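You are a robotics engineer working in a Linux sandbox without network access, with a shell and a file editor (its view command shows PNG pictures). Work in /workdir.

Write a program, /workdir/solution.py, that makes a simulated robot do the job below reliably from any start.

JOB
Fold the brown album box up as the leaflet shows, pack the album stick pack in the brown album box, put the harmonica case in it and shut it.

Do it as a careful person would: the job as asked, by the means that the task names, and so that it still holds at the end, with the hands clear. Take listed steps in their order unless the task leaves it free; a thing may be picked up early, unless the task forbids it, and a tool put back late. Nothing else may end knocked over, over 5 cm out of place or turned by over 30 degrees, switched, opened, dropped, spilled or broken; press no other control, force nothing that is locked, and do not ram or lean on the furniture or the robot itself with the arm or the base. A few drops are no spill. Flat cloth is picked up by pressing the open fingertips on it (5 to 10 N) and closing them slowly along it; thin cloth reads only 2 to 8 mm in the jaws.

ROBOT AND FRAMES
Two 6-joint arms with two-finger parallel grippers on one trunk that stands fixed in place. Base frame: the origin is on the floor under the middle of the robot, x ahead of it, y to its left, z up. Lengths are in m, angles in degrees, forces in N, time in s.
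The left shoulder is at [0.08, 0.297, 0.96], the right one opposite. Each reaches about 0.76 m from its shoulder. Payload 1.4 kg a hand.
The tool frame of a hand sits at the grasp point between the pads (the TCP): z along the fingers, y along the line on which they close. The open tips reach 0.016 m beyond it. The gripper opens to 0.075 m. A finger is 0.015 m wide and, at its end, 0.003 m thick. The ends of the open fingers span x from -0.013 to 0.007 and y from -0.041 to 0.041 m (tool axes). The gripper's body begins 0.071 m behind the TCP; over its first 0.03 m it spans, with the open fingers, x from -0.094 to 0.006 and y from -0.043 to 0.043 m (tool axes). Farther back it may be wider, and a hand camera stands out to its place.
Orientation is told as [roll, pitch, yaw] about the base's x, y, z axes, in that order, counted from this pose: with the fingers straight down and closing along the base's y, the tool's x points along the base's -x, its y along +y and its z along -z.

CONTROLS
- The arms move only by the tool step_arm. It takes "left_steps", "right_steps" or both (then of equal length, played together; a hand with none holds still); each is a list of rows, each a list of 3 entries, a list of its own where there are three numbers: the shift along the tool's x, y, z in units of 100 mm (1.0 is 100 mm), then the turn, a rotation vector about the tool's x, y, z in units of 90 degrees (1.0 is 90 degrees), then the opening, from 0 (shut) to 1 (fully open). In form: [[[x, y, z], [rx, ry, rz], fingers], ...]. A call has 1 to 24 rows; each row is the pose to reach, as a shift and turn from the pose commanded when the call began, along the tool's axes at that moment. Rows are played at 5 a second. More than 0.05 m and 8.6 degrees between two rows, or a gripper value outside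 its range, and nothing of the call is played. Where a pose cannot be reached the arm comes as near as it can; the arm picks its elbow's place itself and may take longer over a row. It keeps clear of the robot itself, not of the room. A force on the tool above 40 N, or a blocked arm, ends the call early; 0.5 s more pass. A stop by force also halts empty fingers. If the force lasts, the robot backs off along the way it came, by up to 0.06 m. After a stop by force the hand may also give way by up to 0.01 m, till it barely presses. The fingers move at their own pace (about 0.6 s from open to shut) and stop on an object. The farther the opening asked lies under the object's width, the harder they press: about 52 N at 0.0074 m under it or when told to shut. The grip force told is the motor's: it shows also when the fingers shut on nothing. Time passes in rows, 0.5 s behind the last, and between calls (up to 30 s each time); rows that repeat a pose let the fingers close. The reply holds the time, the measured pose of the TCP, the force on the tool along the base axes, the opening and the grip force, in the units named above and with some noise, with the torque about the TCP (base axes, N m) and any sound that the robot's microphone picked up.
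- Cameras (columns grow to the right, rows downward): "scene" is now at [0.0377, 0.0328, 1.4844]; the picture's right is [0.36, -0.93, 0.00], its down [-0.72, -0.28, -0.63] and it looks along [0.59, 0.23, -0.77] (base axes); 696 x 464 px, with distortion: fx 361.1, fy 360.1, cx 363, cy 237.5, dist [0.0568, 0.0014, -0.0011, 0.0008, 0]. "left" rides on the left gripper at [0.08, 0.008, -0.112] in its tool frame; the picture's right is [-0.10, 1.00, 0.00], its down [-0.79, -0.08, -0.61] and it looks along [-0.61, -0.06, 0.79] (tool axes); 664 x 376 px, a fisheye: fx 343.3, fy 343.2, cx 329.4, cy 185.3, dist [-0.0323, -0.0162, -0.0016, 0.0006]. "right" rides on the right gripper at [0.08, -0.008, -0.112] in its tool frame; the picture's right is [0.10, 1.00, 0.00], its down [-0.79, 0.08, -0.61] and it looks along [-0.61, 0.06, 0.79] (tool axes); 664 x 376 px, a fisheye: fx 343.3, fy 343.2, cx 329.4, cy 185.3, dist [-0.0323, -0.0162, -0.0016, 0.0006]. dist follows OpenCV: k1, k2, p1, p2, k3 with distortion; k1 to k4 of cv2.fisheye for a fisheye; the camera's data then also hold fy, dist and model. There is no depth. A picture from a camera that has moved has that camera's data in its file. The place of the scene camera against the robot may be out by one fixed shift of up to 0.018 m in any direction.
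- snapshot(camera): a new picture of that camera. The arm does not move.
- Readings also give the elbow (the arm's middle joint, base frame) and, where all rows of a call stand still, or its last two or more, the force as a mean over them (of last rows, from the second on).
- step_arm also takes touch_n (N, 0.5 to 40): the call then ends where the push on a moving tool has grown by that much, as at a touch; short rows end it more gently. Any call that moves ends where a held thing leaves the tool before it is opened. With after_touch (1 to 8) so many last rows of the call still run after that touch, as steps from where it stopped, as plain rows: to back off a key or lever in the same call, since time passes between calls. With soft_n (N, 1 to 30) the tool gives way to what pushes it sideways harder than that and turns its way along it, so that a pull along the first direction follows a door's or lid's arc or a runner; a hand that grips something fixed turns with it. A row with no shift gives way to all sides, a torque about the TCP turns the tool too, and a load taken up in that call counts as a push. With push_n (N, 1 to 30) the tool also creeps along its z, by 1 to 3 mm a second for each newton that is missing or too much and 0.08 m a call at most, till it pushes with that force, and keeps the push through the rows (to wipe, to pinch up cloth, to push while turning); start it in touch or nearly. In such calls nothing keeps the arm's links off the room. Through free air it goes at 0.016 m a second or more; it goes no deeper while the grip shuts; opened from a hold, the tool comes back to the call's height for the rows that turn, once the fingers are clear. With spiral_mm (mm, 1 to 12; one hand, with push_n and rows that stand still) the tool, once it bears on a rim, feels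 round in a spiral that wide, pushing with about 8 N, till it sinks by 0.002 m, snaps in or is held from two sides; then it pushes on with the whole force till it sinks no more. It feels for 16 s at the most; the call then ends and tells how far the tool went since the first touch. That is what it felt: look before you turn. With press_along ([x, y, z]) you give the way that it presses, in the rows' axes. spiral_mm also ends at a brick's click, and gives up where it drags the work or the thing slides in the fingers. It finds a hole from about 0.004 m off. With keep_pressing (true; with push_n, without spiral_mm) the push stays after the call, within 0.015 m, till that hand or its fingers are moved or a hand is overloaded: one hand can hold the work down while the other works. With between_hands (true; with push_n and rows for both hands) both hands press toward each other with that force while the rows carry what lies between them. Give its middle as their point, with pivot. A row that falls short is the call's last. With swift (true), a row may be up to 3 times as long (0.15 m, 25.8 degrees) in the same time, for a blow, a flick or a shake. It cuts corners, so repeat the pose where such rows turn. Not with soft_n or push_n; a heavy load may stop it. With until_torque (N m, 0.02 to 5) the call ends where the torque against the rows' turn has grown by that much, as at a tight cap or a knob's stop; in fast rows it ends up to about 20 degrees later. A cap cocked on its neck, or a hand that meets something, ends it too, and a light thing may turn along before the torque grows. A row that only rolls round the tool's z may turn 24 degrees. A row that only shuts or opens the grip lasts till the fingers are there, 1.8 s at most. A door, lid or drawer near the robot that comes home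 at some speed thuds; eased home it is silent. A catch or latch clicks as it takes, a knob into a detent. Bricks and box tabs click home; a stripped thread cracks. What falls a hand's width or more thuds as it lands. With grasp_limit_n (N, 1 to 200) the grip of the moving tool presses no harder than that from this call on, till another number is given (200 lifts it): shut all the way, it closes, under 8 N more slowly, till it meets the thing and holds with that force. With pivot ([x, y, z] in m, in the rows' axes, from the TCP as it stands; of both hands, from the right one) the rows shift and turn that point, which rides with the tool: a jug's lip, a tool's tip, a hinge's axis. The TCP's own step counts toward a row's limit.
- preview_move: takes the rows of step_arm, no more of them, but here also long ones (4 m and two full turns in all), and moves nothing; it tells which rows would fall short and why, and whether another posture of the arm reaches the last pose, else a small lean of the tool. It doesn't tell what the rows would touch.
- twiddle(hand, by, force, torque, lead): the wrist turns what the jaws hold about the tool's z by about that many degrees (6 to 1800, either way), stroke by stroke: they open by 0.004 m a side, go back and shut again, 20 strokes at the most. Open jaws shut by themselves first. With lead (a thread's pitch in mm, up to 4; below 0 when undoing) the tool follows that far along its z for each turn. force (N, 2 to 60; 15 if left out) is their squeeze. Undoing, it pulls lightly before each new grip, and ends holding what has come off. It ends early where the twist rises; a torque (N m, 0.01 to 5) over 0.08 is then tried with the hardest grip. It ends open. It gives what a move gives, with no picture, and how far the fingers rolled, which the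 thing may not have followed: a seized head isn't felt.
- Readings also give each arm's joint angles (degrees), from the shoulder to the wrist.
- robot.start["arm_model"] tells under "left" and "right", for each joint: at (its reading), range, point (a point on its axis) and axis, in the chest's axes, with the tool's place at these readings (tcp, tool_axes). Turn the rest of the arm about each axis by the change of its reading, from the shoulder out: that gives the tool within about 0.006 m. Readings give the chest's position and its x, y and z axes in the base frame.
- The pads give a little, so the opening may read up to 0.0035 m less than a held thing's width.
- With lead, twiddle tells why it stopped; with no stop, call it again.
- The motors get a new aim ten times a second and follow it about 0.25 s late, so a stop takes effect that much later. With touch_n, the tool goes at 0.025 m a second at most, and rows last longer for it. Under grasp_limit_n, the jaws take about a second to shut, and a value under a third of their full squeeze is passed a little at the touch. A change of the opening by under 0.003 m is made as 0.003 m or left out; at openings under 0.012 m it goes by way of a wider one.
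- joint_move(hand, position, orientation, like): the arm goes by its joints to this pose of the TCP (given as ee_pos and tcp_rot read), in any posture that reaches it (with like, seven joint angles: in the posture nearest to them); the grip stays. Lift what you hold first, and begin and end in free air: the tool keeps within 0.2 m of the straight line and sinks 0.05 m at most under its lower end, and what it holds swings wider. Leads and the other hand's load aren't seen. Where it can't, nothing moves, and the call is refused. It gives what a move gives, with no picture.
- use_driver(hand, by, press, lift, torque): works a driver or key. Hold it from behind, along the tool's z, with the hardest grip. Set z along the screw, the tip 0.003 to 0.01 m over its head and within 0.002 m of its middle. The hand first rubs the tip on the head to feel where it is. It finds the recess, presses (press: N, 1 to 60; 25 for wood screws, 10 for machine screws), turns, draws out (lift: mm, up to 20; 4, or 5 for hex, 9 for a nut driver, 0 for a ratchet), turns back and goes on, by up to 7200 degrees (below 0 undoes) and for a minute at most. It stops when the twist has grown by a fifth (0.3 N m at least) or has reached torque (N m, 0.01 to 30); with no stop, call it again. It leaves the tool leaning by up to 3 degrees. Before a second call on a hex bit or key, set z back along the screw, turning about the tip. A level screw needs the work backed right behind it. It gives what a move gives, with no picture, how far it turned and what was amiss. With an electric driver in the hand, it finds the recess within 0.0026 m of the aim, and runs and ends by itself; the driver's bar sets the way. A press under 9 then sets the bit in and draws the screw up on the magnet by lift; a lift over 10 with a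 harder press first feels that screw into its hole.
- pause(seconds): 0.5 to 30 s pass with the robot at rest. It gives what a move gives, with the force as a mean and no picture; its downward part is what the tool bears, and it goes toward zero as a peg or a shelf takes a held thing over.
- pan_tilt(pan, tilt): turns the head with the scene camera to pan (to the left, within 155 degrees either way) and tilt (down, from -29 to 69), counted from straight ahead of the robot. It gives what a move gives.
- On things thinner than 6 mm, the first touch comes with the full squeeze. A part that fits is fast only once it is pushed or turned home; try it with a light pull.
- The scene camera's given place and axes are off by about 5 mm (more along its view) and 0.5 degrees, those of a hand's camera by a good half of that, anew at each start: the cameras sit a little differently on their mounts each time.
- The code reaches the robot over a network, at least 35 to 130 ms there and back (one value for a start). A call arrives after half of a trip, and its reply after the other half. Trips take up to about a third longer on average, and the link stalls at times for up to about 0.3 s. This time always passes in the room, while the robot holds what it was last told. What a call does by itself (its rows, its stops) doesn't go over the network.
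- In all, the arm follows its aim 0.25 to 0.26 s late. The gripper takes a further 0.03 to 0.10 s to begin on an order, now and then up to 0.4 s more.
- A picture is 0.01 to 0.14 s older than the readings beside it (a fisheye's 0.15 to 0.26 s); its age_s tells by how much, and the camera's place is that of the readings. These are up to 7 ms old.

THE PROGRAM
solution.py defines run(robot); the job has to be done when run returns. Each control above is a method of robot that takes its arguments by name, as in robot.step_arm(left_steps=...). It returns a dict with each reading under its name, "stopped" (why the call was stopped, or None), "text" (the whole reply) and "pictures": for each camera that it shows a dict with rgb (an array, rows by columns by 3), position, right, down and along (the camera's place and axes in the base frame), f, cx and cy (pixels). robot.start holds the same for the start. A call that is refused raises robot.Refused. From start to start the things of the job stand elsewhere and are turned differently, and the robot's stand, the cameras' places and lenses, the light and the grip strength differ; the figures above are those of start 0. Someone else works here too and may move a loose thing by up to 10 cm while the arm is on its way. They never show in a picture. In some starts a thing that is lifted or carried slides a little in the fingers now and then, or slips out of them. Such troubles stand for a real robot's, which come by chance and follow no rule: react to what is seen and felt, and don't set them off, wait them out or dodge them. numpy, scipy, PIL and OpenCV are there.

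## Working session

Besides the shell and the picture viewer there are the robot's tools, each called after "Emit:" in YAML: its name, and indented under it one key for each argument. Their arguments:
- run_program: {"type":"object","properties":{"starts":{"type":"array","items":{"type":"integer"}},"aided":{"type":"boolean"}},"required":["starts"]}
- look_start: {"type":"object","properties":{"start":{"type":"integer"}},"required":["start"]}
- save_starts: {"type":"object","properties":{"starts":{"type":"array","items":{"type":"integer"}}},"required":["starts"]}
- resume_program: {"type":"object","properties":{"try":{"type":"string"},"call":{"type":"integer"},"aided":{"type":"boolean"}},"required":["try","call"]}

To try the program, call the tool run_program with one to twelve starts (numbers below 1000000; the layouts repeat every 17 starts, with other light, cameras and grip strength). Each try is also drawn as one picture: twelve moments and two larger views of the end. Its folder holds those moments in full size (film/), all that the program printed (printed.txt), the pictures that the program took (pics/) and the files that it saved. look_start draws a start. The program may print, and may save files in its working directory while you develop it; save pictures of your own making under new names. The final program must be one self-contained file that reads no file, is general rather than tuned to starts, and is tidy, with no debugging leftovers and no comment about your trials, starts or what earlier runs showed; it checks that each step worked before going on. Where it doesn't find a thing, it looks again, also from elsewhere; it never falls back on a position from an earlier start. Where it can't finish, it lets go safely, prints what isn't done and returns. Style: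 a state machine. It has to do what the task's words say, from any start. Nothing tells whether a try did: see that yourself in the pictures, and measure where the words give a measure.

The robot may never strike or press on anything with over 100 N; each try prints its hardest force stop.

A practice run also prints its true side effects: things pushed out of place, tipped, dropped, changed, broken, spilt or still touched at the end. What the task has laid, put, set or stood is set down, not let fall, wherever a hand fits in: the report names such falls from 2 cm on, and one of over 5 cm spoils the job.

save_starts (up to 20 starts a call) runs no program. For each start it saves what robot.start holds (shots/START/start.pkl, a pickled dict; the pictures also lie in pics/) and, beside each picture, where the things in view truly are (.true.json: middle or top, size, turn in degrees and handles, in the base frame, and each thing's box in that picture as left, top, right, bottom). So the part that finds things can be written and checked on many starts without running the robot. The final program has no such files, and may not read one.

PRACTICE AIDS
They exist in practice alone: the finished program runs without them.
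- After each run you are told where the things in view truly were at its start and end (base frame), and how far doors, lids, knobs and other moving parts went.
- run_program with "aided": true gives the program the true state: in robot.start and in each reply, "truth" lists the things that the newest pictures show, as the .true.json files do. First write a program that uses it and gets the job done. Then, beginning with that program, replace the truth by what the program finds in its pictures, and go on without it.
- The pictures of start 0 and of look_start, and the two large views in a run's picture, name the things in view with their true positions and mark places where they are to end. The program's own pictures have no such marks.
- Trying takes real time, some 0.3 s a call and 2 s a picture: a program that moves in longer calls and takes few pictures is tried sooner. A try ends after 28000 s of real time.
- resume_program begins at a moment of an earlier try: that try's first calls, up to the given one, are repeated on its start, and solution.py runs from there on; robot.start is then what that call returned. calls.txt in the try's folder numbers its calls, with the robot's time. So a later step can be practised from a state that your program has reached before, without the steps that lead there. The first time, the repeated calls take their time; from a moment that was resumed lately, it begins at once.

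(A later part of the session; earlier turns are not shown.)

Emit:
run_program:
  starts: [60,77,85,86,87,88,89,90,91,92,93,101]
  aided: true

```text
start 60: the program ran to its end; ended at 1218 s after 609 calls; force stops 0; side effects: none; picture: runs/100_start60/film.png
truly, at the start (base frame, m): brown album box middle [0.468, 0.118, 0.741], turned 30.0 degrees; album stick pack middle [0.681, -0.094, 0.749], turned 44.0 degrees; brown album box inside top [0.467, 0.12, 0.743], turned 30.0 degrees; harmonica case middle [0.688, 0.019, 0.751], turned -131.0 degrees; brown album box left lid wing middle [0.266, 0.244, 0.741], turned to 0.0 degrees (shut 90.0, open 0.0); brown album box lid middle [0.363, 0.297, 0.741], turned to 0.0 degrees (shut 90.0, open 0.0); brown album box left back ear middle [0.311, 0.148, 0.741], turned to 0.0 degrees (shut 90.0, open 0.0); brown album box back wall middle [0.415, 0.21, 0.741], turned to -0.0 degrees (shut 90.0, open 0.0); brown album box left front ear middle [0.418, -0.036, 0.741], turned to -0.0 degrees (shut 90.0, open 0.0); brown album box lid flap middle [0.314, 0.38, 0.741], turned to 0.0 degrees (shut 90.0, open 0.0); brown album box left side middle [0.364, 0.057, 0.741], turned to 0.0 degrees (shut 90.0, open 0.0); brown album box right lid wing middle [0.457, 0.356, 0.741], turned to 0.0 degrees (shut 90.0, open 0.0); brown album box right back ear middle [0.519, 0.271, 0.741], turned to 0.0 degrees (shut 90.0, open 0.0); brown album box wall top middle [0.536, 0.003, 0.741], turned to -0.0 degrees (shut 90.0, open 0.0); brown album box front wall middle [0.522, 0.027, 0.741], turned to -0.0 degrees (shut 90.0, open 0.0); brown album box inner wall middle [0.55, -0.021, 0.741], turned to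 0.0 degrees (shut 90.0, open 0.0)
truly, at the end (base frame, m): brown album box middle [0.48, 0.062, 0.741], turned 25.0 degrees; album stick pack middle [0.445, 0.053, 0.752], turned 114.0 degrees; brown album box inside top [0.479, 0.064, 0.743], turned 25.0 degrees; harmonica case middle [0.51, 0.083, 0.754], turned 112.0 degrees; teal band t-shirt middle [0.183, 0.775, 0.776], its own corners (two of the hem, then the upper outer ends) [[0.123, 0.828, 0.745], [0.18, 0.783, 0.745], [0.148, 0.671, 0.745], [0.198, 0.868, 0.745]], the middle of its top edge [0.226, 0.699, 0.749], 21% lying open; shirt basket middle [0.174, 0.771, 0.785], turned -135.0 degrees; brown album box lid flap middle [0.439, 0.152, 0.944], turned to 53.3 degrees (shut 90.0, open 0.0)
truly, parts that move: brown album box left lid wing turns from 90 (shut) to 0 (open) degrees: 0 at the start, 0 to 162.8 on the way, 95.8 at the end; brown album box lid turns from 90 (shut) to 0 (open) degrees: 0 at the start, -3.6 to 73.9 on the way, 40 at the end; brown album box left back ear turns from 90 (shut) to 0 (open) degrees: 0 at the start, -11.5 to 151.9 on the way, 89.3 at the end; brown album box back wall turns from 90 (shut) to 0 (open) degrees: -0 at the start, -0.7 to 91.1 on the way, 49.4 at the end; brown album box left front ear turns from 90 (shut) to 0 (open) degrees: -0 at the start, -11.2 to 148.5 on the way, 89.6 at the end; brown album box lid flap turns from 90 (shut) to 0 (open) degrees: 0 at the start, 0 to 108.2 on the way, 53.3 at the end; brown album box left side turns from 90 (shut) to 0 (open) degrees: 0 at the start, 0 to 141.5 on the way, 89.2 at the end; brown album box right lid wing turns from 90 (shut) to 0 (open) degrees: 0 at the start, 0 to 163.1 on the way, 94.9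 at the end
Stopped, as it did not come right in several tries. Not done: bring the lid over; tuck the flap in and press the lid shut; make sure that the lid stays shut.

start 77: the program ran to its end; ended at 1024 s after 526 calls; force stops 1, the hardest at 40 N; side effects: none; picture: runs/100_start77/film.png
truly, at the start (base frame, m): brown album box middle [0.468, 0.118, 0.741], turned 30.0 degrees; album stick pack middle [0.681, -0.094, 0.749], turned 44.0 degrees; brown album box inside top [0.468, 0.12, 0.743], turned 30.0 degrees; harmonica case middle [0.688, 0.019, 0.751], turned -131.0 degrees; brown album box left back ear middle [0.311, 0.148, 0.741], turned to 0.0 degrees (shut 90.0, open 0.0); brown album box left lid wing middle [0.266, 0.244, 0.741], turned to 0.0 degrees (shut 90.0, open 0.0); brown album box back wall middle [0.415, 0.21, 0.741], turned to -0.0 degrees (shut 90.0, open 0.0); brown album box left side middle [0.364, 0.057, 0.741], turned to 0.0 degrees (shut 90.0, open 0.0); brown album box lid middle [0.363, 0.297, 0.741], turned to 0.0 degrees (shut 90.0, open 0.0); brown album box lid flap middle [0.315, 0.38, 0.741], turned to 0.0 degrees (shut 90.0, open 0.0); brown album box left front ear middle [0.418, -0.036, 0.741], turned to -0.0 degrees (shut 90.0, open 0.0); brown album box right lid wing middle [0.457, 0.356, 0.741], turned to 0.0 degrees (shut 90.0, open 0.0); brown album box right back ear middle [0.519, 0.271, 0.741], turned to 0.0 degrees (shut 90.0, open 0.0); brown album box front wall middle [0.522, 0.027, 0.741], turned to -0.0 degrees (shut 90.0, open 0.0); brown album box right side middle [0.573, 0.18, 0.741], turned to 0.0 degrees (shut 90.0, open 0.0); brown album box wall top middle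 [0.536, 0.003, 0.741], turned to -0.0 degrees (shut 90.0, open 0.0)
truly, at the end (base frame, m): brown album box middle [0.508, 0.03, 0.741], turned 24.0 degrees; album stick pack middle [0.472, 0.021, 0.752], turned 111.0 degrees; brown album box inside top [0.507, 0.031, 0.743], turned 24.0 degrees; harmonica case middle [0.538, 0.05, 0.754], turned -65.0 degrees; teal band t-shirt middle [0.183, 0.775, 0.776], its own corners (two of the hem, then the upper outer ends) [[0.124, 0.828, 0.745], [0.18, 0.783, 0.745], [0.148, 0.671, 0.745], [0.198, 0.868, 0.745]], the middle of its top edge [0.226, 0.699, 0.749], 21% lying open; shirt basket middle [0.174, 0.771, 0.785], turned -135.0 degrees
truly, parts that move: brown album box left back ear turns from 90 (shut) to 0 (open) degrees: 0 at the start, -11.8 to 151.5 on the way, 89.4 at the end; brown album box left lid wing turns from 90 (shut) to 0 (open) degrees: 0 at the start, 0 to 159.6 on the way, 93.7 at the end; brown album box back wall turns from 90 (shut) to 0 (open) degrees: -0 at the start, -0.6 to 90.5 on the way, 87.6 at the end; brown album box left side turns from 90 (shut) to 0 (open) degrees: 0 at the start, 0 to 141.7 on the way, 89.7 at the end; brown album box lid turns from 90 (shut) to 0 (open) degrees: 0 at the start, -3.8 to 94.9 on the way, 94.9 at the end; brown album box lid flap turns from 90 (shut) to 0 (open) degrees: 0 at the start, 0 to 109.4 on the way, 84.8 at the end; brown album box left front ear turns from 90 (shut) to 0 (open) degrees: -0 at the start, -11.6 to 147.4 on the way, 89.6 at the end; brown album box right lid wing turns from 90 (shut) to 0 (open) degrees: 0 at the start, 0 to 159.7 on the way, 93.7 at the end
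The box is folded, packed and shut.

start 85: the program ran to its end; ended at 1246 s after 610 calls; force stops 0; side effects: none; picture: runs/100_start85/film.png
truly, at the start (base frame, m): brown album box middle [0.436, 0.229, 0.741], turned 41.0 degrees; album stick pack middle [0.543, -0.026, 0.749], turned 178.0 degrees; brown album box inside top [0.435, 0.231, 0.743], turned 41.0 degrees; harmonica case middle [0.638, 0.041, 0.751], turned -84.0 degrees; brown album box left back ear middle [0.275, 0.23, 0.741], turned to 0.0 degrees (shut 90.0, open 0.0); brown album box left lid wing middle [0.214, 0.316, 0.741], turned to 0.0 degrees (shut 90.0, open 0.0); brown album box back wall middle [0.366, 0.31, 0.741], turned to -0.0 degrees (shut 90.0, open 0.0); brown album box lid middle [0.3, 0.386, 0.741], turned to 0.0 degrees (shut 90.0, open 0.0); brown album box left side middle [0.344, 0.15, 0.741], turned to 0.0 degrees (shut 90.0, open 0.0); brown album box lid flap middle [0.237, 0.459, 0.741], turned to 0.0 degrees (shut 90.0, open 0.0); brown album box right back ear middle [0.458, 0.388, 0.741], turned to 0.0 degrees (shut 90.0, open 0.0); brown album box right lid wing middle [0.382, 0.461, 0.741], turned to 0.0 degrees (shut 90.0, open 0.0); brown album box left front ear middle [0.415, 0.069, 0.741], turned to -0.0 degrees (shut 90.0, open 0.0); brown album box right side middle [0.527, 0.309, 0.741], turned to 0.0 degrees (shut 90.0, open 0.0); brown album box front wall middle [0.505, 0.149, 0.741], turned to -0.0 degrees (shut 90.0, open 0.0); brown album box wall top middle [0.524, 0.128, 0.741], turned to -0.0 degrees (shut 90.0, open 0.0)
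truly, at the end (base frame, m): brown album box middle [0.462, 0.075, 0.741], turned 23.0 degrees; album stick pack middle [0.416, 0.068, 0.752], turned -68.0 degrees; brown album box inside top [0.461, 0.076, 0.743], turned 23.0 degrees; harmonica case middle [0.491, 0.101, 0.754], turned -66.0 degrees; album box leaflet middle [0.572, 0.466, 0.873], turned -46.0 degrees; teal band t-shirt middle [0.112, 0.846, 0.776], its own corners (two of the hem, then the upper outer ends) [[0.053, 0.899, 0.745], [0.109, 0.853, 0.745], [0.077, 0.741, 0.745], [0.127, 0.939, 0.745]], the middle of its top edge [0.155, 0.77, 0.749], 21% lying open; shirt basket middle [0.103, 0.841, 0.785], turned -135.0 degrees
truly, parts that move: brown album box left back ear turns from 90 (shut) to 0 (open) degrees: 0 at the start, -10.3 to 148.8 on the way, 89.4 at the end; brown album box left lid wing turns from 90 (shut) to 0 (open) degrees: 0 at the start, 0 to 166.9 on the way, 98.7 at the end; brown album box back wall turns from 90 (shut) to 0 (open) degrees: -0 at the start, -1.5 to 90.5 on the way, 87.6 at the end; brown album box lid turns from 90 (shut) to 0 (open) degrees: 0 at the start, -3.6 to 94.9 on the way, 94.9 at the end; brown album box left side turns from 90 (shut) to 0 (open) degrees: 0 at the start, 0 to 140.9 on the way, 89.7 at the end; brown album box lid flap turns from 90 (shut) to 0 (open) degrees: 0 at the start, 0 to 108.1 on the way, 83.4 at the end; brown album box right back ear turns from 90 (shut) to 0 (open) degrees: 0 at the start, -6.1 to 158.2 on the way, 89.5 at the end; brown album box right lid wing turns from 90 (shut) to 0 (open) degrees: 0 at the start, 0 to 169.3 on the way, 99.7 at the end
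The box is folded, packed and shut.

start 86: the program ran to its end; ended at 1227 s after 594 calls; force stops 3, the hardest at 40 N; side effects: none; picture: runs/100_start86/film.png
truly, at the start (base frame, m): brown album box middle [0.481, 0.075, 0.741], turned 52.0 degrees; album stick pack middle [0.709, -0.165, 0.749], turned -33.0 degrees; brown album box inside top [0.48, 0.076, 0.743], turned 52.0 degrees; harmonica case middle [0.709, -0.038, 0.751], turned 41.0 degrees; brown album box lid middle [0.318, 0.202, 0.741], turned to 0.0 degrees (shut 90.0, open 0.0); brown album box left lid wing middle [0.247, 0.117, 0.741], turned to 0.0 degrees (shut 90.0, open 0.0); brown album box left side middle [0.406, -0.021, 0.741], turned to 0.0 degrees (shut 90.0, open 0.0); brown album box back wall middle [0.397, 0.14, 0.741], turned to -0.0 degrees (shut 90.0, open 0.0); brown album box left back ear middle [0.323, 0.045, 0.741], turned to 0.0 degrees (shut 90.0, open 0.0); brown album box lid flap middle [0.242, 0.262, 0.741], turned to 0.0 degrees (shut 90.0, open 0.0); brown album box left front ear middle [0.491, -0.087, 0.741], turned to -0.0 degrees (shut 90.0, open 0.0); brown album box right lid wing middle [0.384, 0.292, 0.741], turned to 0.0 degrees (shut 90.0, open 0.0); brown album box right back ear middle [0.472, 0.235, 0.741], turned to 0.0 degrees (shut 90.0, open 0.0); brown album box right side middle [0.556, 0.17, 0.741], turned to 0.0 degrees (shut 90.0, open 0.0); brown album box front wall middle [0.565, 0.009, 0.741], turned to -0.0 degrees (shut 90.0, open 0.0); brown album box wall top middle [0.587, -0.008, 0.741], turned to -0.0 degrees (shut 90.0, open 0.0)
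truly, at the end (base frame, m): brown album box middle [0.432, 0.072, 0.741], turned 21.0 degrees; album stick pack middle [0.39, 0.071, 0.752], turned -65.0 degrees; brown album box inside top [0.431, 0.073, 0.743], turned 21.0 degrees; harmonica case middle [0.458, 0.097, 0.754], turned 112.0 degrees; teal band t-shirt middle [0.218, 0.74, 0.776], its own corners (two of the hem, then the upper outer ends) [[0.159, 0.793, 0.745], [0.215, 0.748, 0.745], [0.183, 0.636, 0.745], [0.234, 0.833, 0.745]], the middle of its top edge [0.261, 0.664, 0.749], 21% lying open; shirt basket middle [0.209, 0.736, 0.785], turned -135.0 degrees
truly, parts that move: brown album box lid turns from 90 (shut) to 0 (open) degrees: 0 at the start, -5 to 94.9 on the way, 94.9 at the end; brown album box left lid wing turns from 90 (shut) to 0 (open) degrees: 0 at the start, 0 to 159.8 on the way, 93.9 at the end; brown album box left side turns from 90 (shut) to 0 (open) degrees: 0 at the start, 0 to 137.4 on the way, 89.7 at the end; brown album box back wall turns from 90 (shut) to 0 (open) degrees: -0 at the start, -1 to 90.6 on the way, 87.6 at the end; brown album box left back ear turns from 90 (shut) to 0 (open) degrees: 0 at the start, -5.8 to 159 on the way, 89.4 at the end; brown album box lid flap turns from 90 (shut) to 0 (open) degrees: 0 at the start, 0 to 106.7 on the way, 84.8 at the end; brown album box left front ear turns from 90 (shut) to 0 (open) degrees: -0 at the start, -5.9 to 147.7 on the way, 89.6 at the end; brown album box right lid wing turns from 90 (shut) to 0 (open) degrees: 0 at the start, 0 to 158.1 on the way, 92.7 at the end
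The box is folded, packed and shut.

start 87: the program ran to its end; ended at 821 s after 390 calls; force stops 0; side effects: none; picture: runs/100_start87/film.png
truly, at the start (base frame, m): brown album box middle [0.349, 0.063, 0.741], turned 42.0 degrees; album stick pack middle [0.506, -0.15, 0.749], turned 166.0 degrees; brown album box inside top [0.348, 0.064, 0.743], turned 42.0 degrees; harmonica case middle [0.6, -0.013, 0.751], turned 167.0 degrees; brown album box back wall middle [0.278, 0.142, 0.741], turned to -0.0 degrees (shut 90.0, open 0.0); brown album box right back ear middle [0.368, 0.222, 0.741], turned to 0.0 degrees (shut 90.0, open 0.0); brown album box right side middle [0.439, 0.144, 0.741], turned to 0.0 degrees (shut 90.0, open 0.0); brown album box left back ear middle [0.188, 0.06, 0.741], turned to 0.0 degrees (shut 90.0, open 0.0); brown album box lid middle [0.21, 0.217, 0.741], turned to 0.0 degrees (shut 90.0, open 0.0); brown album box left side middle [0.259, -0.018, 0.741], turned to 0.0 degrees (shut 90.0, open 0.0); brown album box right lid wing middle [0.29, 0.293, 0.741], turned to 0.0 degrees (shut 90.0, open 0.0); brown album box front wall middle [0.42, -0.016, 0.741], turned to -0.0 degrees (shut 90.0, open 0.0); brown album box left lid wing middle [0.126, 0.145, 0.741], turned to 0.0 degrees (shut 90.0, open 0.0); brown album box wall top middle [0.439, -0.037, 0.741], turned to -0.0 degrees (shut 90.0, open 0.0); brown album box right front ear middle [0.511, 0.064, 0.741], turned to -0.0 degrees (shut 90.0, open 0.0); brown album box left front ear middle [0.331, -0.098, 0.741], turned to -0.0 degrees (shut 90.0, open 0.0)
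truly, at the end (base frame, m): brown album box middle [0.416, -0.042, 0.741], turned 23.0 degrees; album stick pack middle [0.378, -0.046, 0.752], turned -67.0 degrees; brown album box inside top [0.415, -0.04, 0.743], turned 23.0 degrees; harmonica case middle [0.6, -0.013, 0.751], turned 167.0 degrees; album box leaflet middle [0.495, 0.389, 0.873], turned -45.0 degrees; teal band t-shirt middle [0.041, 0.775, 0.776], its own corners (two of the hem, then the upper outer ends) [[-0.018, 0.828, 0.745], [0.039, 0.783, 0.745], [0.007, 0.671, 0.745], [0.057, 0.868, 0.745]], the middle of its top edge [0.084, 0.699, 0.749], 21% lying open; brown album box lid flap middle [0.297, 0.237, 0.753], turned to 0.9 degrees (shut 90.0, open 0.0); shirt basket middle [0.033, 0.771, 0.785], turned -135.0 degrees
truly, parts that move: brown album box back wall turns from 90 (shut) to 0 (open) degrees: -0 at the start, -1.5 to 2.5 on the way, -0 at the end; brown album box right back ear turns from 90 (shut) to 0 (open) degrees: 0 at the start, -14.6 to 158.4 on the way, 91.6 at the end; brown album box right side turns from 90 (shut) to 0 (open) degrees: 0 at the start, 0 to 143 on the way, 89.6 at the end; brown album box left back ear turns from 90 (shut) to 0 (open) degrees: 0 at the start, -13.7 to 156.1 on the way, 89.2 at the end; brown album box lid turns from 90 (shut) to 0 (open) degrees: 0 at the start, -0.1 to 18.2 on the way, 3.9 at the end; brown album box left side turns from 90 (shut) to 0 (open) degrees: 0 at the start, 0 to 142.5 on the way, 91.2 at the end; brown album box right lid wing turns from 90 (shut) to 0 (open) degrees: 0 at the start, 0 to 1.5 on the way, 1.3 at the end; brown album box front wall turns from 90 (shut) to 0 (open) degrees: -0 at the start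, -0 to 90.9 on the way, 89.4 at the end
Stopped, as it did not come right in several tries. Not done: pack the items; draw an item nearer; fold the lid's wings and flap; bring the lid over; tuck the flap in and press the lid shut; make sure that the lid stays shut.

start 88: the program ran to its end; ended at 1149 s after 523 calls; force stops 0; side effects: none; picture: runs/100_start88/film.png
truly, at the start (base frame, m): brown album box middle [0.417, 0.083, 0.741], turned 58.0 degrees; album stick pack middle [0.533, -0.17, 0.749], turned -127.0 degrees; brown album box inside top [0.415, 0.084, 0.743], turned 58.0 degrees; harmonica case middle [0.644, -0.049, 0.751], turned -38.0 degrees; brown album box back wall middle [0.327, 0.14, 0.741], turned to -0.0 degrees (shut 90.0, open 0.0); brown album box right back ear middle [0.392, 0.242, 0.741], turned to 0.0 degrees (shut 90.0, open 0.0); brown album box lid middle [0.242, 0.194, 0.741], turned to 0.0 degrees (shut 90.0, open 0.0); brown album box right lid wing middle [0.299, 0.29, 0.741], turned to 0.0 degrees (shut 90.0, open 0.0); brown album box right side middle [0.482, 0.185, 0.741], turned to 0.0 degrees (shut 90.0, open 0.0); brown album box left back ear middle [0.262, 0.038, 0.741], turned to 0.0 degrees (shut 90.0, open 0.0); album box leaflet middle [0.565, 0.318, 0.873], turned -45.0 degrees; brown album box left lid wing middle [0.18, 0.102, 0.741], turned to 0.0 degrees (shut 90.0, open 0.0); brown album box left side middle [0.352, -0.019, 0.741], turned to 0.0 degrees (shut 90.0, open 0.0); brown album box lid flap middle [0.16, 0.246, 0.741], turned to 0.0 degrees (shut 90.0, open 0.0); brown album box front wall middle [0.506, 0.026, 0.741], turned to -0.0 degrees (shut 90.0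, open 0.0); brown album box right front ear middle [0.572, 0.127, 0.741], turned to -0.0 degrees (shut 90.0, open 0.0)
truly, at the end (base frame, m): brown album box middle [0.483, -0.084, 0.741], turned 26.0 degrees; album stick pack middle [0.445, -0.091, 0.752], turned -63.0 degrees; brown album box inside top [0.482, -0.082, 0.743], turned 26.0 degrees; harmonica case middle [0.507, -0.057, 0.754], turned 115.0 degrees; teal band t-shirt middle [0.112, 0.704, 0.776], its own corners (two of the hem, then the upper outer ends) [[0.053, 0.757, 0.745], [0.109, 0.712, 0.745], [0.077, 0.6, 0.745], [0.127, 0.798, 0.745]], the middle of its top edge [0.155, 0.629, 0.749], 21% lying open; shirt basket middle [0.103, 0.7, 0.785], turned -135.0 degrees
truly, parts that move: brown album box back wall turns from 90 (shut) to 0 (open) degrees: -0 at the start, -1.4 to 90.6 on the way, 87.6 at the end; brown album box right back ear turns from 90 (shut) to 0 (open) degrees: 0 at the start, -16.2 to 158.1 on the way, 89.5 at the end; brown album box lid turns from 90 (shut) to 0 (open) degrees: 0 at the start, -3.6 to 94.9 on the way, 94.9 at the end; brown album box right lid wing turns from 90 (shut) to 0 (open) degrees: 0 at the start, 0 to 163.3 on the way, 95.9 at the end; brown album box right side turns from 90 (shut) to 0 (open) degrees: 0 at the start, 0 to 143.5 on the way, 89.7 at the end; brown album box left back ear turns from 90 (shut) to 0 (open) degrees: 0 at the start, -27.7 to 162.6 on the way, 89.5 at the end; brown album box left lid wing turns from 90 (shut) to 0 (open) degrees: 0 at the start, 0 to 164.1 on the way, 96.5 at the end; brown album box left side turns from 90 (shut) to 0 (open) degrees: 0 at the start, 0 to 147.8 on the way, 89.7 at the end
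The box is folded, packed and shut.

start 89: the program ran to its end; ended at 825 s after 382 calls; force stops 1, the hardest at 40 N; side effects: none; picture: runs/100_start89/film.png
truly, at the start (base frame, m): brown album box middle [0.345, 0.139, 0.741], turned 53.0 degrees; album stick pack middle [0.515, -0.06, 0.749], turned 87.0 degrees; brown album box inside top [0.344, 0.14, 0.743], turned 53.0 degrees; harmonica case middle [0.607, -0.002, 0.751], turned -37.0 degrees; brown album box back wall middle [0.261, 0.204, 0.741], turned to -0.0 degrees (shut 90.0, open 0.0); brown album box right back ear middle [0.334, 0.299, 0.741], turned to 0.0 degrees (shut 90.0, open 0.0); brown album box right side middle [0.419, 0.235, 0.741], turned to 0.0 degrees (shut 90.0, open 0.0); brown album box lid middle [0.18, 0.265, 0.741], turned to 0.0 degrees (shut 90.0, open 0.0); brown album box right lid wing middle [0.245, 0.355, 0.741], turned to 0.0 degrees (shut 90.0, open 0.0); album box leaflet middle [0.495, 0.389, 0.873], turned -45.0 degrees; brown album box left back ear middle [0.187, 0.107, 0.741], turned to 0.0 degrees (shut 90.0, open 0.0); brown album box left side middle [0.271, 0.043, 0.741], turned to 0.0 degrees (shut 90.0, open 0.0); brown album box front wall middle [0.429, 0.075, 0.741], turned to -0.0 degrees (shut 90.0, open 0.0); brown album box right front ear middle [0.504, 0.17, 0.741], turned to -0.0 degrees (shut 90.0, open 0.0); brown album box left lid wing middle [0.11, 0.179, 0.741], turned to 0.0 degrees (shut 90.0, open 0.0); brown album box wall top middle [0.451, 0.058, 0.741], turned to -0.0 degrees (shut 90.0, open 0.0)
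truly, at the end (base frame, m): brown album box middle [0.384, 0.023, 0.742], turned 27.0 degrees; album stick pack middle [0.519, -0.067, 0.749], turned 87.0 degrees; brown album box inside top [0.384, 0.024, 0.743], turned 27.0 degrees; harmonica case middle [0.607, -0.002, 0.751], turned -37.0 degrees; brown album box lid flap middle [0.248, 0.294, 0.742], turned to 1.3 degrees (shut 90.0, open 0.0); album box leaflet middle [0.498, 0.391, 0.873], turned -46.0 degrees; teal band t-shirt middle [0.041, 0.775, 0.776], its own corners (two of the hem, then the upper outer ends) [[-0.018, 0.828, 0.745], [0.039, 0.783, 0.745], [0.007, 0.671, 0.745], [0.057, 0.868, 0.745]], the middle of its top edge [0.084, 0.699, 0.749], 21% lying open; shirt basket middle [0.033, 0.771, 0.785], turned -135.0 degrees; brown album box right lid wing middle [0.389, 0.26, 0.742], turned to 0.5 degrees (shut 90.0, open 0.0); brown album box lid middle [0.291, 0.208, 0.741], turned to 0.0 degrees (shut 90.0, open 0.0)
truly, parts that move: brown album box back wall turns from 90 (shut) to 0 (open) degrees: -0 at the start, -1 to 9.9 on the way, -0 at the end; brown album box right back ear turns from 90 (shut) to 0 (open) degrees: 0 at the start, -16.5 to 157 on the way, 90 at the end; brown album box right side turns from 90 (shut) to 0 (open) degrees: 0 at the start, 0 to 143.6 on the way, 89.3 at the end; brown album box lid turns from 90 (shut) to 0 (open) degrees: 0 at the start, -0.1 to 9.1 on the way, 0 at the end; brown album box right lid wing turns from 90 (shut) to 0 (open) degrees: 0 at the start, -0.3 to 0.5 on the way, 0.5 at the end; brown album box left back ear turns from 90 (shut) to 0 (open) degrees: 0 at the start, -18.3 to 150.2 on the way, 83.1 at the end; brown album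 box left side turns from 90 (shut) to 0 (open) degrees: 0 at the start, 0 to 144.3 on the way, 91.5 at the end; brown album box front wall turns from 90 (shut) to 0 (open) degrees: -0 at the start, -0 to 90.8 on the way, 89.4 at the end
Stopped, as it did not come right in several tries. Not done: pack the items; draw an item nearer; fold the lid's wings and flap; bring the lid over; tuck the flap in and press the lid shut; make sure that the lid stays shut.

start 90: the program ran to its end; ended at 1192 s after 591 calls; force stops 0; side effects: none; picture: runs/100_start90/film.png
truly, at the start (base frame, m): brown album box middle [0.358, 0.062, 0.741], turned 52.0 degrees; album stick pack middle [0.585, -0.154, 0.749], turned 17.0 degrees; brown album box inside top [0.357, 0.063, 0.743], turned 52.0 degrees; harmonica case middle [0.633, -0.07, 0.751], turned -50.0 degrees; brown album box left front ear middle [0.367, -0.1, 0.741], turned to -0.0 degrees (shut 90.0, open 0.0); brown album box left side middle [0.283, -0.033, 0.741], turned to 0.0 degrees (shut 90.0, open 0.0); brown album box back wall middle [0.275, 0.128, 0.741], turned to -0.0 degrees (shut 90.0, open 0.0); brown album box left back ear middle [0.2, 0.033, 0.741], turned to 0.0 degrees (shut 90.0, open 0.0); brown album box inner wall middle [0.485, -0.038, 0.741], turned to 0.0 degrees (shut 90.0, open 0.0); brown album box wall top middle [0.463, -0.021, 0.741], turned to -0.0 degrees (shut 90.0, open 0.0); brown album box lid middle [0.196, 0.191, 0.741], turned to 0.0 degrees (shut 90.0, open 0.0); brown album box front wall middle [0.441, -0.004, 0.741], turned to -0.0 degrees (shut 90.0, open 0.0); brown album box left lid wing middle [0.124, 0.106, 0.741], turned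 to 0.0 degrees (shut 90.0, open 0.0); brown album box right back ear middle [0.35, 0.222, 0.741], turned to 0.0 degrees (shut 90.0, open 0.0); brown album box right lid wing middle [0.262, 0.28, 0.741], turned to 0.0 degrees (shut 90.0, open 0.0); brown album box right side middle [0.433, 0.157, 0.741], turned to 0.0 degrees (shut 90.0, open 0.0)
truly, at the end (base frame, m): brown album box middle [0.481, -0.079, 0.741], turned 26.0 degrees; album stick pack middle [0.44, -0.094, 0.752], turned 117.0 degrees; brown album box inside top [0.48, -0.078, 0.743], turned 26.0 degrees; harmonica case middle [0.504, -0.054, 0.754], turned 116.0 degrees; teal band t-shirt middle [0.077, 0.74, 0.776], its own corners (two of the hem, then the upper outer ends) [[0.017, 0.793, 0.745], [0.074, 0.747, 0.745], [0.042, 0.635, 0.745], [0.092, 0.833, 0.745]], the middle of its top edge [0.12, 0.664, 0.749], 21% lying open; shirt basket middle [0.068, 0.735, 0.785], turned -135.0 degrees; album box leaflet middle [0.532, 0.355, 0.873], turned -45.0 degrees
truly, parts that move: brown album box left front ear turns from 90 (shut) to 0 (open) degrees: -0 at the start, -11.3 to 148.2 on the way, 89.6 at the end; brown album box left side turns from 90 (shut) to 0 (open) degrees: 0 at the start, 0 to 140 on the way, 89.7 at the end; brown album box back wall turns from 90 (shut) to 0 (open) degrees: -0 at the start, -0.5 to 90.5 on the way, 87.6 at the end; brown album box left back ear turns from 90 (shut) to 0 (open) degrees: 0 at the start, -11.3 to 157.9 on the way, 89.4 at the end; brown album box inner wall turns from 90 (shut) to 0 (open) degrees: 0 at the start, 0 to 109.2 on the way, 95.1 at the end; brown album box wall top turns from 90 (shut) to 0 (open) degrees: -0 at the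 start, -0.1 to 96.4 on the way, 84 at the end; brown album box lid turns from 90 (shut) to 0 (open) degrees: 0 at the start, -3.7 to 94.9 on the way, 94.9 at the end; brown album box front wall turns from 90 (shut) to 0 (open) degrees: -0 at the start, -0.1 to 91 on the way, 89.4 at the end
The box is folded, packed and shut.

start 91: the program ran to its end; ended at 1334 s after 666 calls; force stops 2, the hardest at 40 N; side effects: none; picture: runs/100_start91/film.png
truly, at the start (base frame, m): brown album box middle [0.461, 0.149, 0.741], turned -7.0 degrees; album stick pack middle [0.399, -0.164, 0.749], turned -86.0 degrees; brown album box inside top [0.461, 0.151, 0.743], turned -7.0 degrees; harmonica case middle [0.554, -0.102, 0.751], turned -162.0 degrees; brown album box left side middle [0.341, 0.164, 0.741], turned to 0.0 degrees (shut 90.0, open 0.0); brown album box left back ear middle [0.353, 0.269, 0.741], turned to 0.0 degrees (shut 90.0, open 0.0); brown album box back wall middle [0.474, 0.255, 0.741], turned to -0.0 degrees (shut 90.0, open 0.0); brown album box left front ear middle [0.328, 0.057, 0.741], turned to -0.0 degrees (shut 90.0, open 0.0); brown album box left lid wing middle [0.376, 0.371, 0.741], turned to 0.0 degrees (shut 90.0, open 0.0); brown album box front wall middle [0.448, 0.044, 0.741], turned to -0.0 degrees (shut 90.0, open 0.0); brown album box lid middle [0.486, 0.355, 0.741], turned to 0.0 degrees (shut 90.0, open 0.0); brown album box wall top middle [0.445, 0.016, 0.741], turned to -0.0 degrees (shut 90.0, open 0.0); brown album box right side middle [0.581, 0.135, 0.741], turned to 0.0 degrees (shut 90.0, open 0.0); brown album box right back ear middle [0.594, 0.24, 0.741], turned to 0.0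 degrees (shut 90.0, open 0.0); brown album box inner wall middle [0.441, -0.011, 0.741], turned to 0.0 degrees (shut 90.0, open 0.0); brown album box right front ear middle [0.568, 0.028, 0.741], turned to -0.0 degrees (shut 90.0, open 0.0)
truly, at the end (base frame, m): brown album box middle [0.414, 0.036, 0.741], turned 18.0 degrees; album stick pack middle [0.374, 0.04, 0.752], turned -71.0 degrees; brown album box inside top [0.414, 0.038, 0.743], turned 18.0 degrees; harmonica case middle [0.442, 0.059, 0.754], turned -73.0 degrees; brown album box lid flap middle [0.385, 0.129, 0.944], turned to 51.6 degrees (shut 90.0, open 0.0)
truly, parts that move: brown album box left side turns from 90 (shut) to 0 (open) degrees: 0 at the start, 0 to 139.7 on the way, 89.1 at the end; brown album box left back ear turns from 90 (shut) to 0 (open) degrees: 0 at the start, -8 to 157.8 on the way, 92.9 at the end; brown album box back wall turns from 90 (shut) to 0 (open) degrees: -0 at the start, -0.9 to 91 on the way, 49.4 at the end; brown album box left front ear turns from 90 (shut) to 0 (open) degrees: -0 at the start, -7.8 to 148.4 on the way, 89.6 at the end; brown album box left lid wing turns from 90 (shut) to 0 (open) degrees: 0 at the start, 0 to 163.7 on the way, 96 at the end; brown album box front wall turns from 90 (shut) to 0 (open) degrees: -0 at the start, -0 to 91.2 on the way, 89.4 at the end; brown album box lid turns from 90 (shut) to 0 (open) degrees: 0 at the start, -3.1 to 76.2 on the way, 40.6 at the end; brown album box wall top turns from 90 (shut) to 0 (open) degrees: -0 at the start, -0.1 to 96.2 on the way, 83.4 at the end
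Stopped, as it did not come right in several tries. Not done: bring the lid over; tuck the flap in and press the lid shut; make sure that the lid stays shut.

start 92: the program ran to its end; ended at 1406 s after 703 calls; force stops 2, the hardest at 40 N; side effects: none; picture: runs/100_start92/film.png
truly, at the start (base frame, m): brown album box middle [0.431, 0.163, 0.741], turned 17.0 degrees; album stick pack middle [0.396, -0.156, 0.749], turned 145.0 degrees; brown album box inside top [0.43, 0.165, 0.743], turned 17.0 degrees; harmonica case middle [0.489, -0.124, 0.751], turned 87.0 degrees; brown album box left back ear middle [0.284, 0.229, 0.741], turned to 0.0 degrees (shut 90.0, open 0.0); brown album box back wall middle [0.4, 0.265, 0.741], turned to -0.0 degrees (shut 90.0, open 0.0); brown album box left side middle [0.315, 0.128, 0.741], turned to 0.0 degrees (shut 90.0, open 0.0); brown album box left lid wing middle [0.264, 0.332, 0.741], turned to 0.0 degrees (shut 90.0, open 0.0); brown album box lid middle [0.371, 0.362, 0.741], turned to -0.0 degrees (shut 90.0, open 0.0); brown album box left front ear middle [0.346, 0.025, 0.741], turned to -0.0 degrees (shut 90.0, open 0.0); brown album box front wall middle [0.462, 0.061, 0.741], turned to -0.0 degrees (shut 90.0, open 0.0); brown album box right back ear middle [0.516, 0.3, 0.741], turned to 0.0 degrees (shut 90.0, open 0.0); brown album box right side middle [0.547, 0.198, 0.741], turned to 0.0 degrees (shut 90.0, open 0.0); brown album box wall top middle [0.47, 0.035, 0.741], turned to -0.0 degrees (shut 90.0, open 0.0); brown album box right lid wing middle [0.476, 0.397, 0.741], turned to 0.0 degrees (shut 90.0, open 0.0); brown album box lid flap middle [0.343,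 0.454, 0.741], turned to 0.0 degrees (shut 90.0, open 0.0)
truly, at the end (base frame, m): brown album box middle [0.485, 0.027, 0.741], turned 31.0 degrees; album stick pack middle [0.444, 0.018, 0.752], turned 122.0 degrees; brown album box inside top [0.484, 0.028, 0.743], turned 31.0 degrees; harmonica case middle [0.512, 0.059, 0.754], turned 122.0 degrees
truly, parts that move: brown album box left back ear turns from 90 (shut) to 0 (open) degrees: 0 at the start, -6.1 to 157.1 on the way, 89.4 at the end; brown album box back wall turns from 90 (shut) to 0 (open) degrees: -0 at the start, -1.4 to 90.5 on the way, 87.5 at the end; brown album box left side turns from 90 (shut) to 0 (open) degrees: 0 at the start, 0 to 138.7 on the way, 89.6 at the end; brown album box left lid wing turns from 90 (shut) to 0 (open) degrees: 0 at the start, 0 to 157.5 on the way, 92.1 at the end; brown album box lid turns from 90 (shut) to 0 (open) degrees: -0 at the start, -3.2 to 94.5 on the way, 94.5 at the end; brown album box left front ear turns from 90 (shut) to 0 (open) degrees: -0 at the start, -5.9 to 147.2 on the way, 89.6 at the end; brown album box front wall turns from 90 (shut) to 0 (open) degrees: -0 at the start, -0 to 91.3 on the way, 89.5 at the end; brown album box right back ear turns from 90 (shut) to 0 (open) degrees: 0 at the start, -2 to 156.8 on the way, 89.5 at the end
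The box is folded, packed and shut.

start 93: the program ran to its end; ended at 1072 s after 529 calls; force stops 0; side effects: none; picture: runs/100_start93/film.png
truly, at the start (base frame, m): brown album box middle [0.33, 0.163, 0.741], turned 22.0 degrees; album stick pack middle [0.495, -0.068, 0.749], turned -80.0 degrees; brown album box inside top [0.329, 0.164, 0.743], turned 22.0 degrees; harmonica case middle [0.593, 0.068, 0.751], turned -25.0 degrees; brown album box back wall middle [0.29, 0.262, 0.741], turned to -0.0 degrees (shut 90.0, open 0.0); brown album box right back ear middle [0.403, 0.306, 0.741], turned to 0.0 degrees (shut 90.0, open 0.0); brown album box right side middle [0.442, 0.207, 0.741], turned to 0.0 degrees (shut 90.0, open 0.0); brown album box lid middle [0.253, 0.356, 0.741], turned to 0.0 degrees (shut 90.0, open 0.0); brown album box right lid wing middle [0.355, 0.399, 0.741], turned to 0.0 degrees (shut 90.0, open 0.0); brown album box left back ear middle [0.178, 0.217, 0.741], turned to 0.0 degrees (shut 90.0, open 0.0); album box leaflet middle [0.53, 0.424, 0.873], turned -45.0 degrees; brown album box left side middle [0.217, 0.118, 0.741], turned to 0.0 degrees (shut 90.0, open 0.0); brown album box front wall middle [0.369, 0.064, 0.741], turned to -0.0 degrees (shut 90.0, open 0.0); brown album box right front ear middle [0.482, 0.107, 0.741], turned to -0.0 degrees (shut 90.0, open 0.0); brown album box left lid wing middle [0.149, 0.318, 0.741], turned to 0.0 degrees (shut 90.0, open 0.0); brown album box wall top middle [0.379, 0.038, 0.741], turned to -0.0 degrees (shut 90.0, open 0.0)
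truly, at the end (base frame, m): brown album box middle [0.473, -0.024, 0.741], turned 26.0 degrees; album stick pack middle [0.44, -0.038, 0.752], turned -63.0 degrees; brown album box inside top [0.472, -0.022, 0.743], turned 26.0 degrees; harmonica case middle [0.504, -0.004, 0.754], turned -64.0 degrees; album box leaflet middle [0.532, 0.426, 0.873], turned -46.0 degrees; teal band t-shirt middle [0.077, 0.811, 0.776], its own corners (two of the hem, then the upper outer ends) [[0.017, 0.863, 0.745], [0.074, 0.818, 0.745], [0.042, 0.706, 0.745], [0.092, 0.904, 0.745]], the middle of its top edge [0.12, 0.735, 0.749], 21% lying open; shirt basket middle [0.068, 0.806, 0.785], turned -135.0 degrees
truly, parts that move: brown album box back wall turns from 90 (shut) to 0 (open) degrees: -0 at the start, -1.7 to 90.5 on the way, 87.6 at the end; brown album box right back ear turns from 90 (shut) to 0 (open) degrees: 0 at the start, -9 to 157.9 on the way, 89.5 at the end; brown album box right side turns from 90 (shut) to 0 (open) degrees: 0 at the start, 0 to 140.3 on the way, 89.7 at the end; brown album box lid turns from 90 (shut) to 0 (open) degrees: 0 at the start, -0.2 to 94.9 on the way, 94.9 at the end; brown album box right lid wing turns from 90 (shut) to 0 (open) degrees: 0 at the start, -0.2 to 157.2 on the way, 91.8 at the end; brown album box left back ear turns from 90 (shut) to 0 (open) degrees: 0 at the start, -11.2 to 155.3 on the way, 89.4 at the end; brown album box left side turns from 90 (shut) to 0 (open) degrees: 0 at the start, 0 to 140.3 on the way, 89.9 at the end; brown album box front wall turns from 90 (shut) to 0 (open) degrees: -0 at the start, -0 to 91 on the way, 89.5 at the end
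The box is folded, packed and shut.

start 101: the program ran to its end; ended at 1145 s after 551 calls; force stops 1, the hardest at 40 N; side effects: none; picture: runs/100_start101/film.png
truly, at the start (base frame, m): brown album box middle [0.441, 0.158, 0.741], turned 19.0 degrees; album stick pack middle [0.451, -0.157, 0.749], turned 108.0 degrees; brown album box inside top [0.44, 0.16, 0.743], turned 19.0 degrees; harmonica case middle [0.55, -0.161, 0.751], turned -55.0 degrees; brown album box left back ear middle [0.292, 0.22, 0.741], turned to 0.0 degrees (shut 90.0, open 0.0); brown album box left side middle [0.326, 0.119, 0.741], turned to 0.0 degrees (shut 90.0, open 0.0); brown album box back wall middle [0.407, 0.259, 0.741], turned to -0.0 degrees (shut 90.0, open 0.0); brown album box left lid wing middle [0.268, 0.322, 0.741], turned to 0.0 degrees (shut 90.0, open 0.0); brown album box lid middle [0.374, 0.355, 0.741], turned to -0.0 degrees (shut 90.0, open 0.0); brown album box left front ear middle [0.36, 0.018, 0.741], turned to -0.0 degrees (shut 90.0, open 0.0); brown album box front wall middle [0.475, 0.058, 0.741], turned to -0.0 degrees (shut 90.0, open 0.0); brown album box right back ear middle [0.521, 0.297, 0.741], turned to 0.0 degrees (shut 90.0, open 0.0); brown album box wall top middle [0.484, 0.031, 0.741], turned to -0.0 degrees (shut 90.0, open 0.0); brown album box right side middle [0.555, 0.197, 0.741], turned to 0.0 degrees (shut 90.0, open 0.0); brown album box inner wall middle [0.492, 0.005, 0.741], turned to -0.0 degrees (shut 90.0, open 0.0); brown album box right lid wing middle [0.478, 0.393, 0.741], turned to 0.0 degrees (shut 90.0, open 0.0)
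truly, at the end (base frame, m): brown album box middle [0.456, -0.057, 0.741], turned 24.0 degrees; album stick pack middle [0.415, -0.055, 0.752], turned 115.0 degrees; brown album box inside top [0.455, -0.055, 0.743], turned 24.0 degrees; harmonica case middle [0.478, -0.035, 0.754], turned 114.0 degrees
truly, parts that move: brown album box left back ear turns from 90 (shut) to 0 (open) degrees: 0 at the start, -7 to 158 on the way, 89.4 at the end; brown album box left side turns from 90 (shut) to 0 (open) degrees: 0 at the start, 0 to 138 on the way, 89.7 at the end; brown album box back wall turns from 90 (shut) to 0 (open) degrees: -0 at the start, -1.2 to 90.6 on the way, 87.6 at the end; brown album box left lid wing turns from 90 (shut) to 0 (open) degrees: 0 at the start, 0 to 161.9 on the way, 95.2 at the end; brown album box lid turns from 90 (shut) to 0 (open) degrees: -0 at the start, -3.8 to 94.9 on the way, 94.9 at the end; brown album box left front ear turns from 90 (shut) to 0 (open) degrees: -0 at the start, -7.1 to 148.4 on the way, 89.6 at the end; brown album box front wall turns from 90 (shut) to 0 (open) degrees: -0 at the start, -0 to 91.3 on the way, 89.5 at the end; brown album box right back ear turns from 90 (shut) to 0 (open) degrees: 0 at the start, -11.1 to 158.5 on the way, 89.5 at the end
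The box is folded, packed and shut.
```

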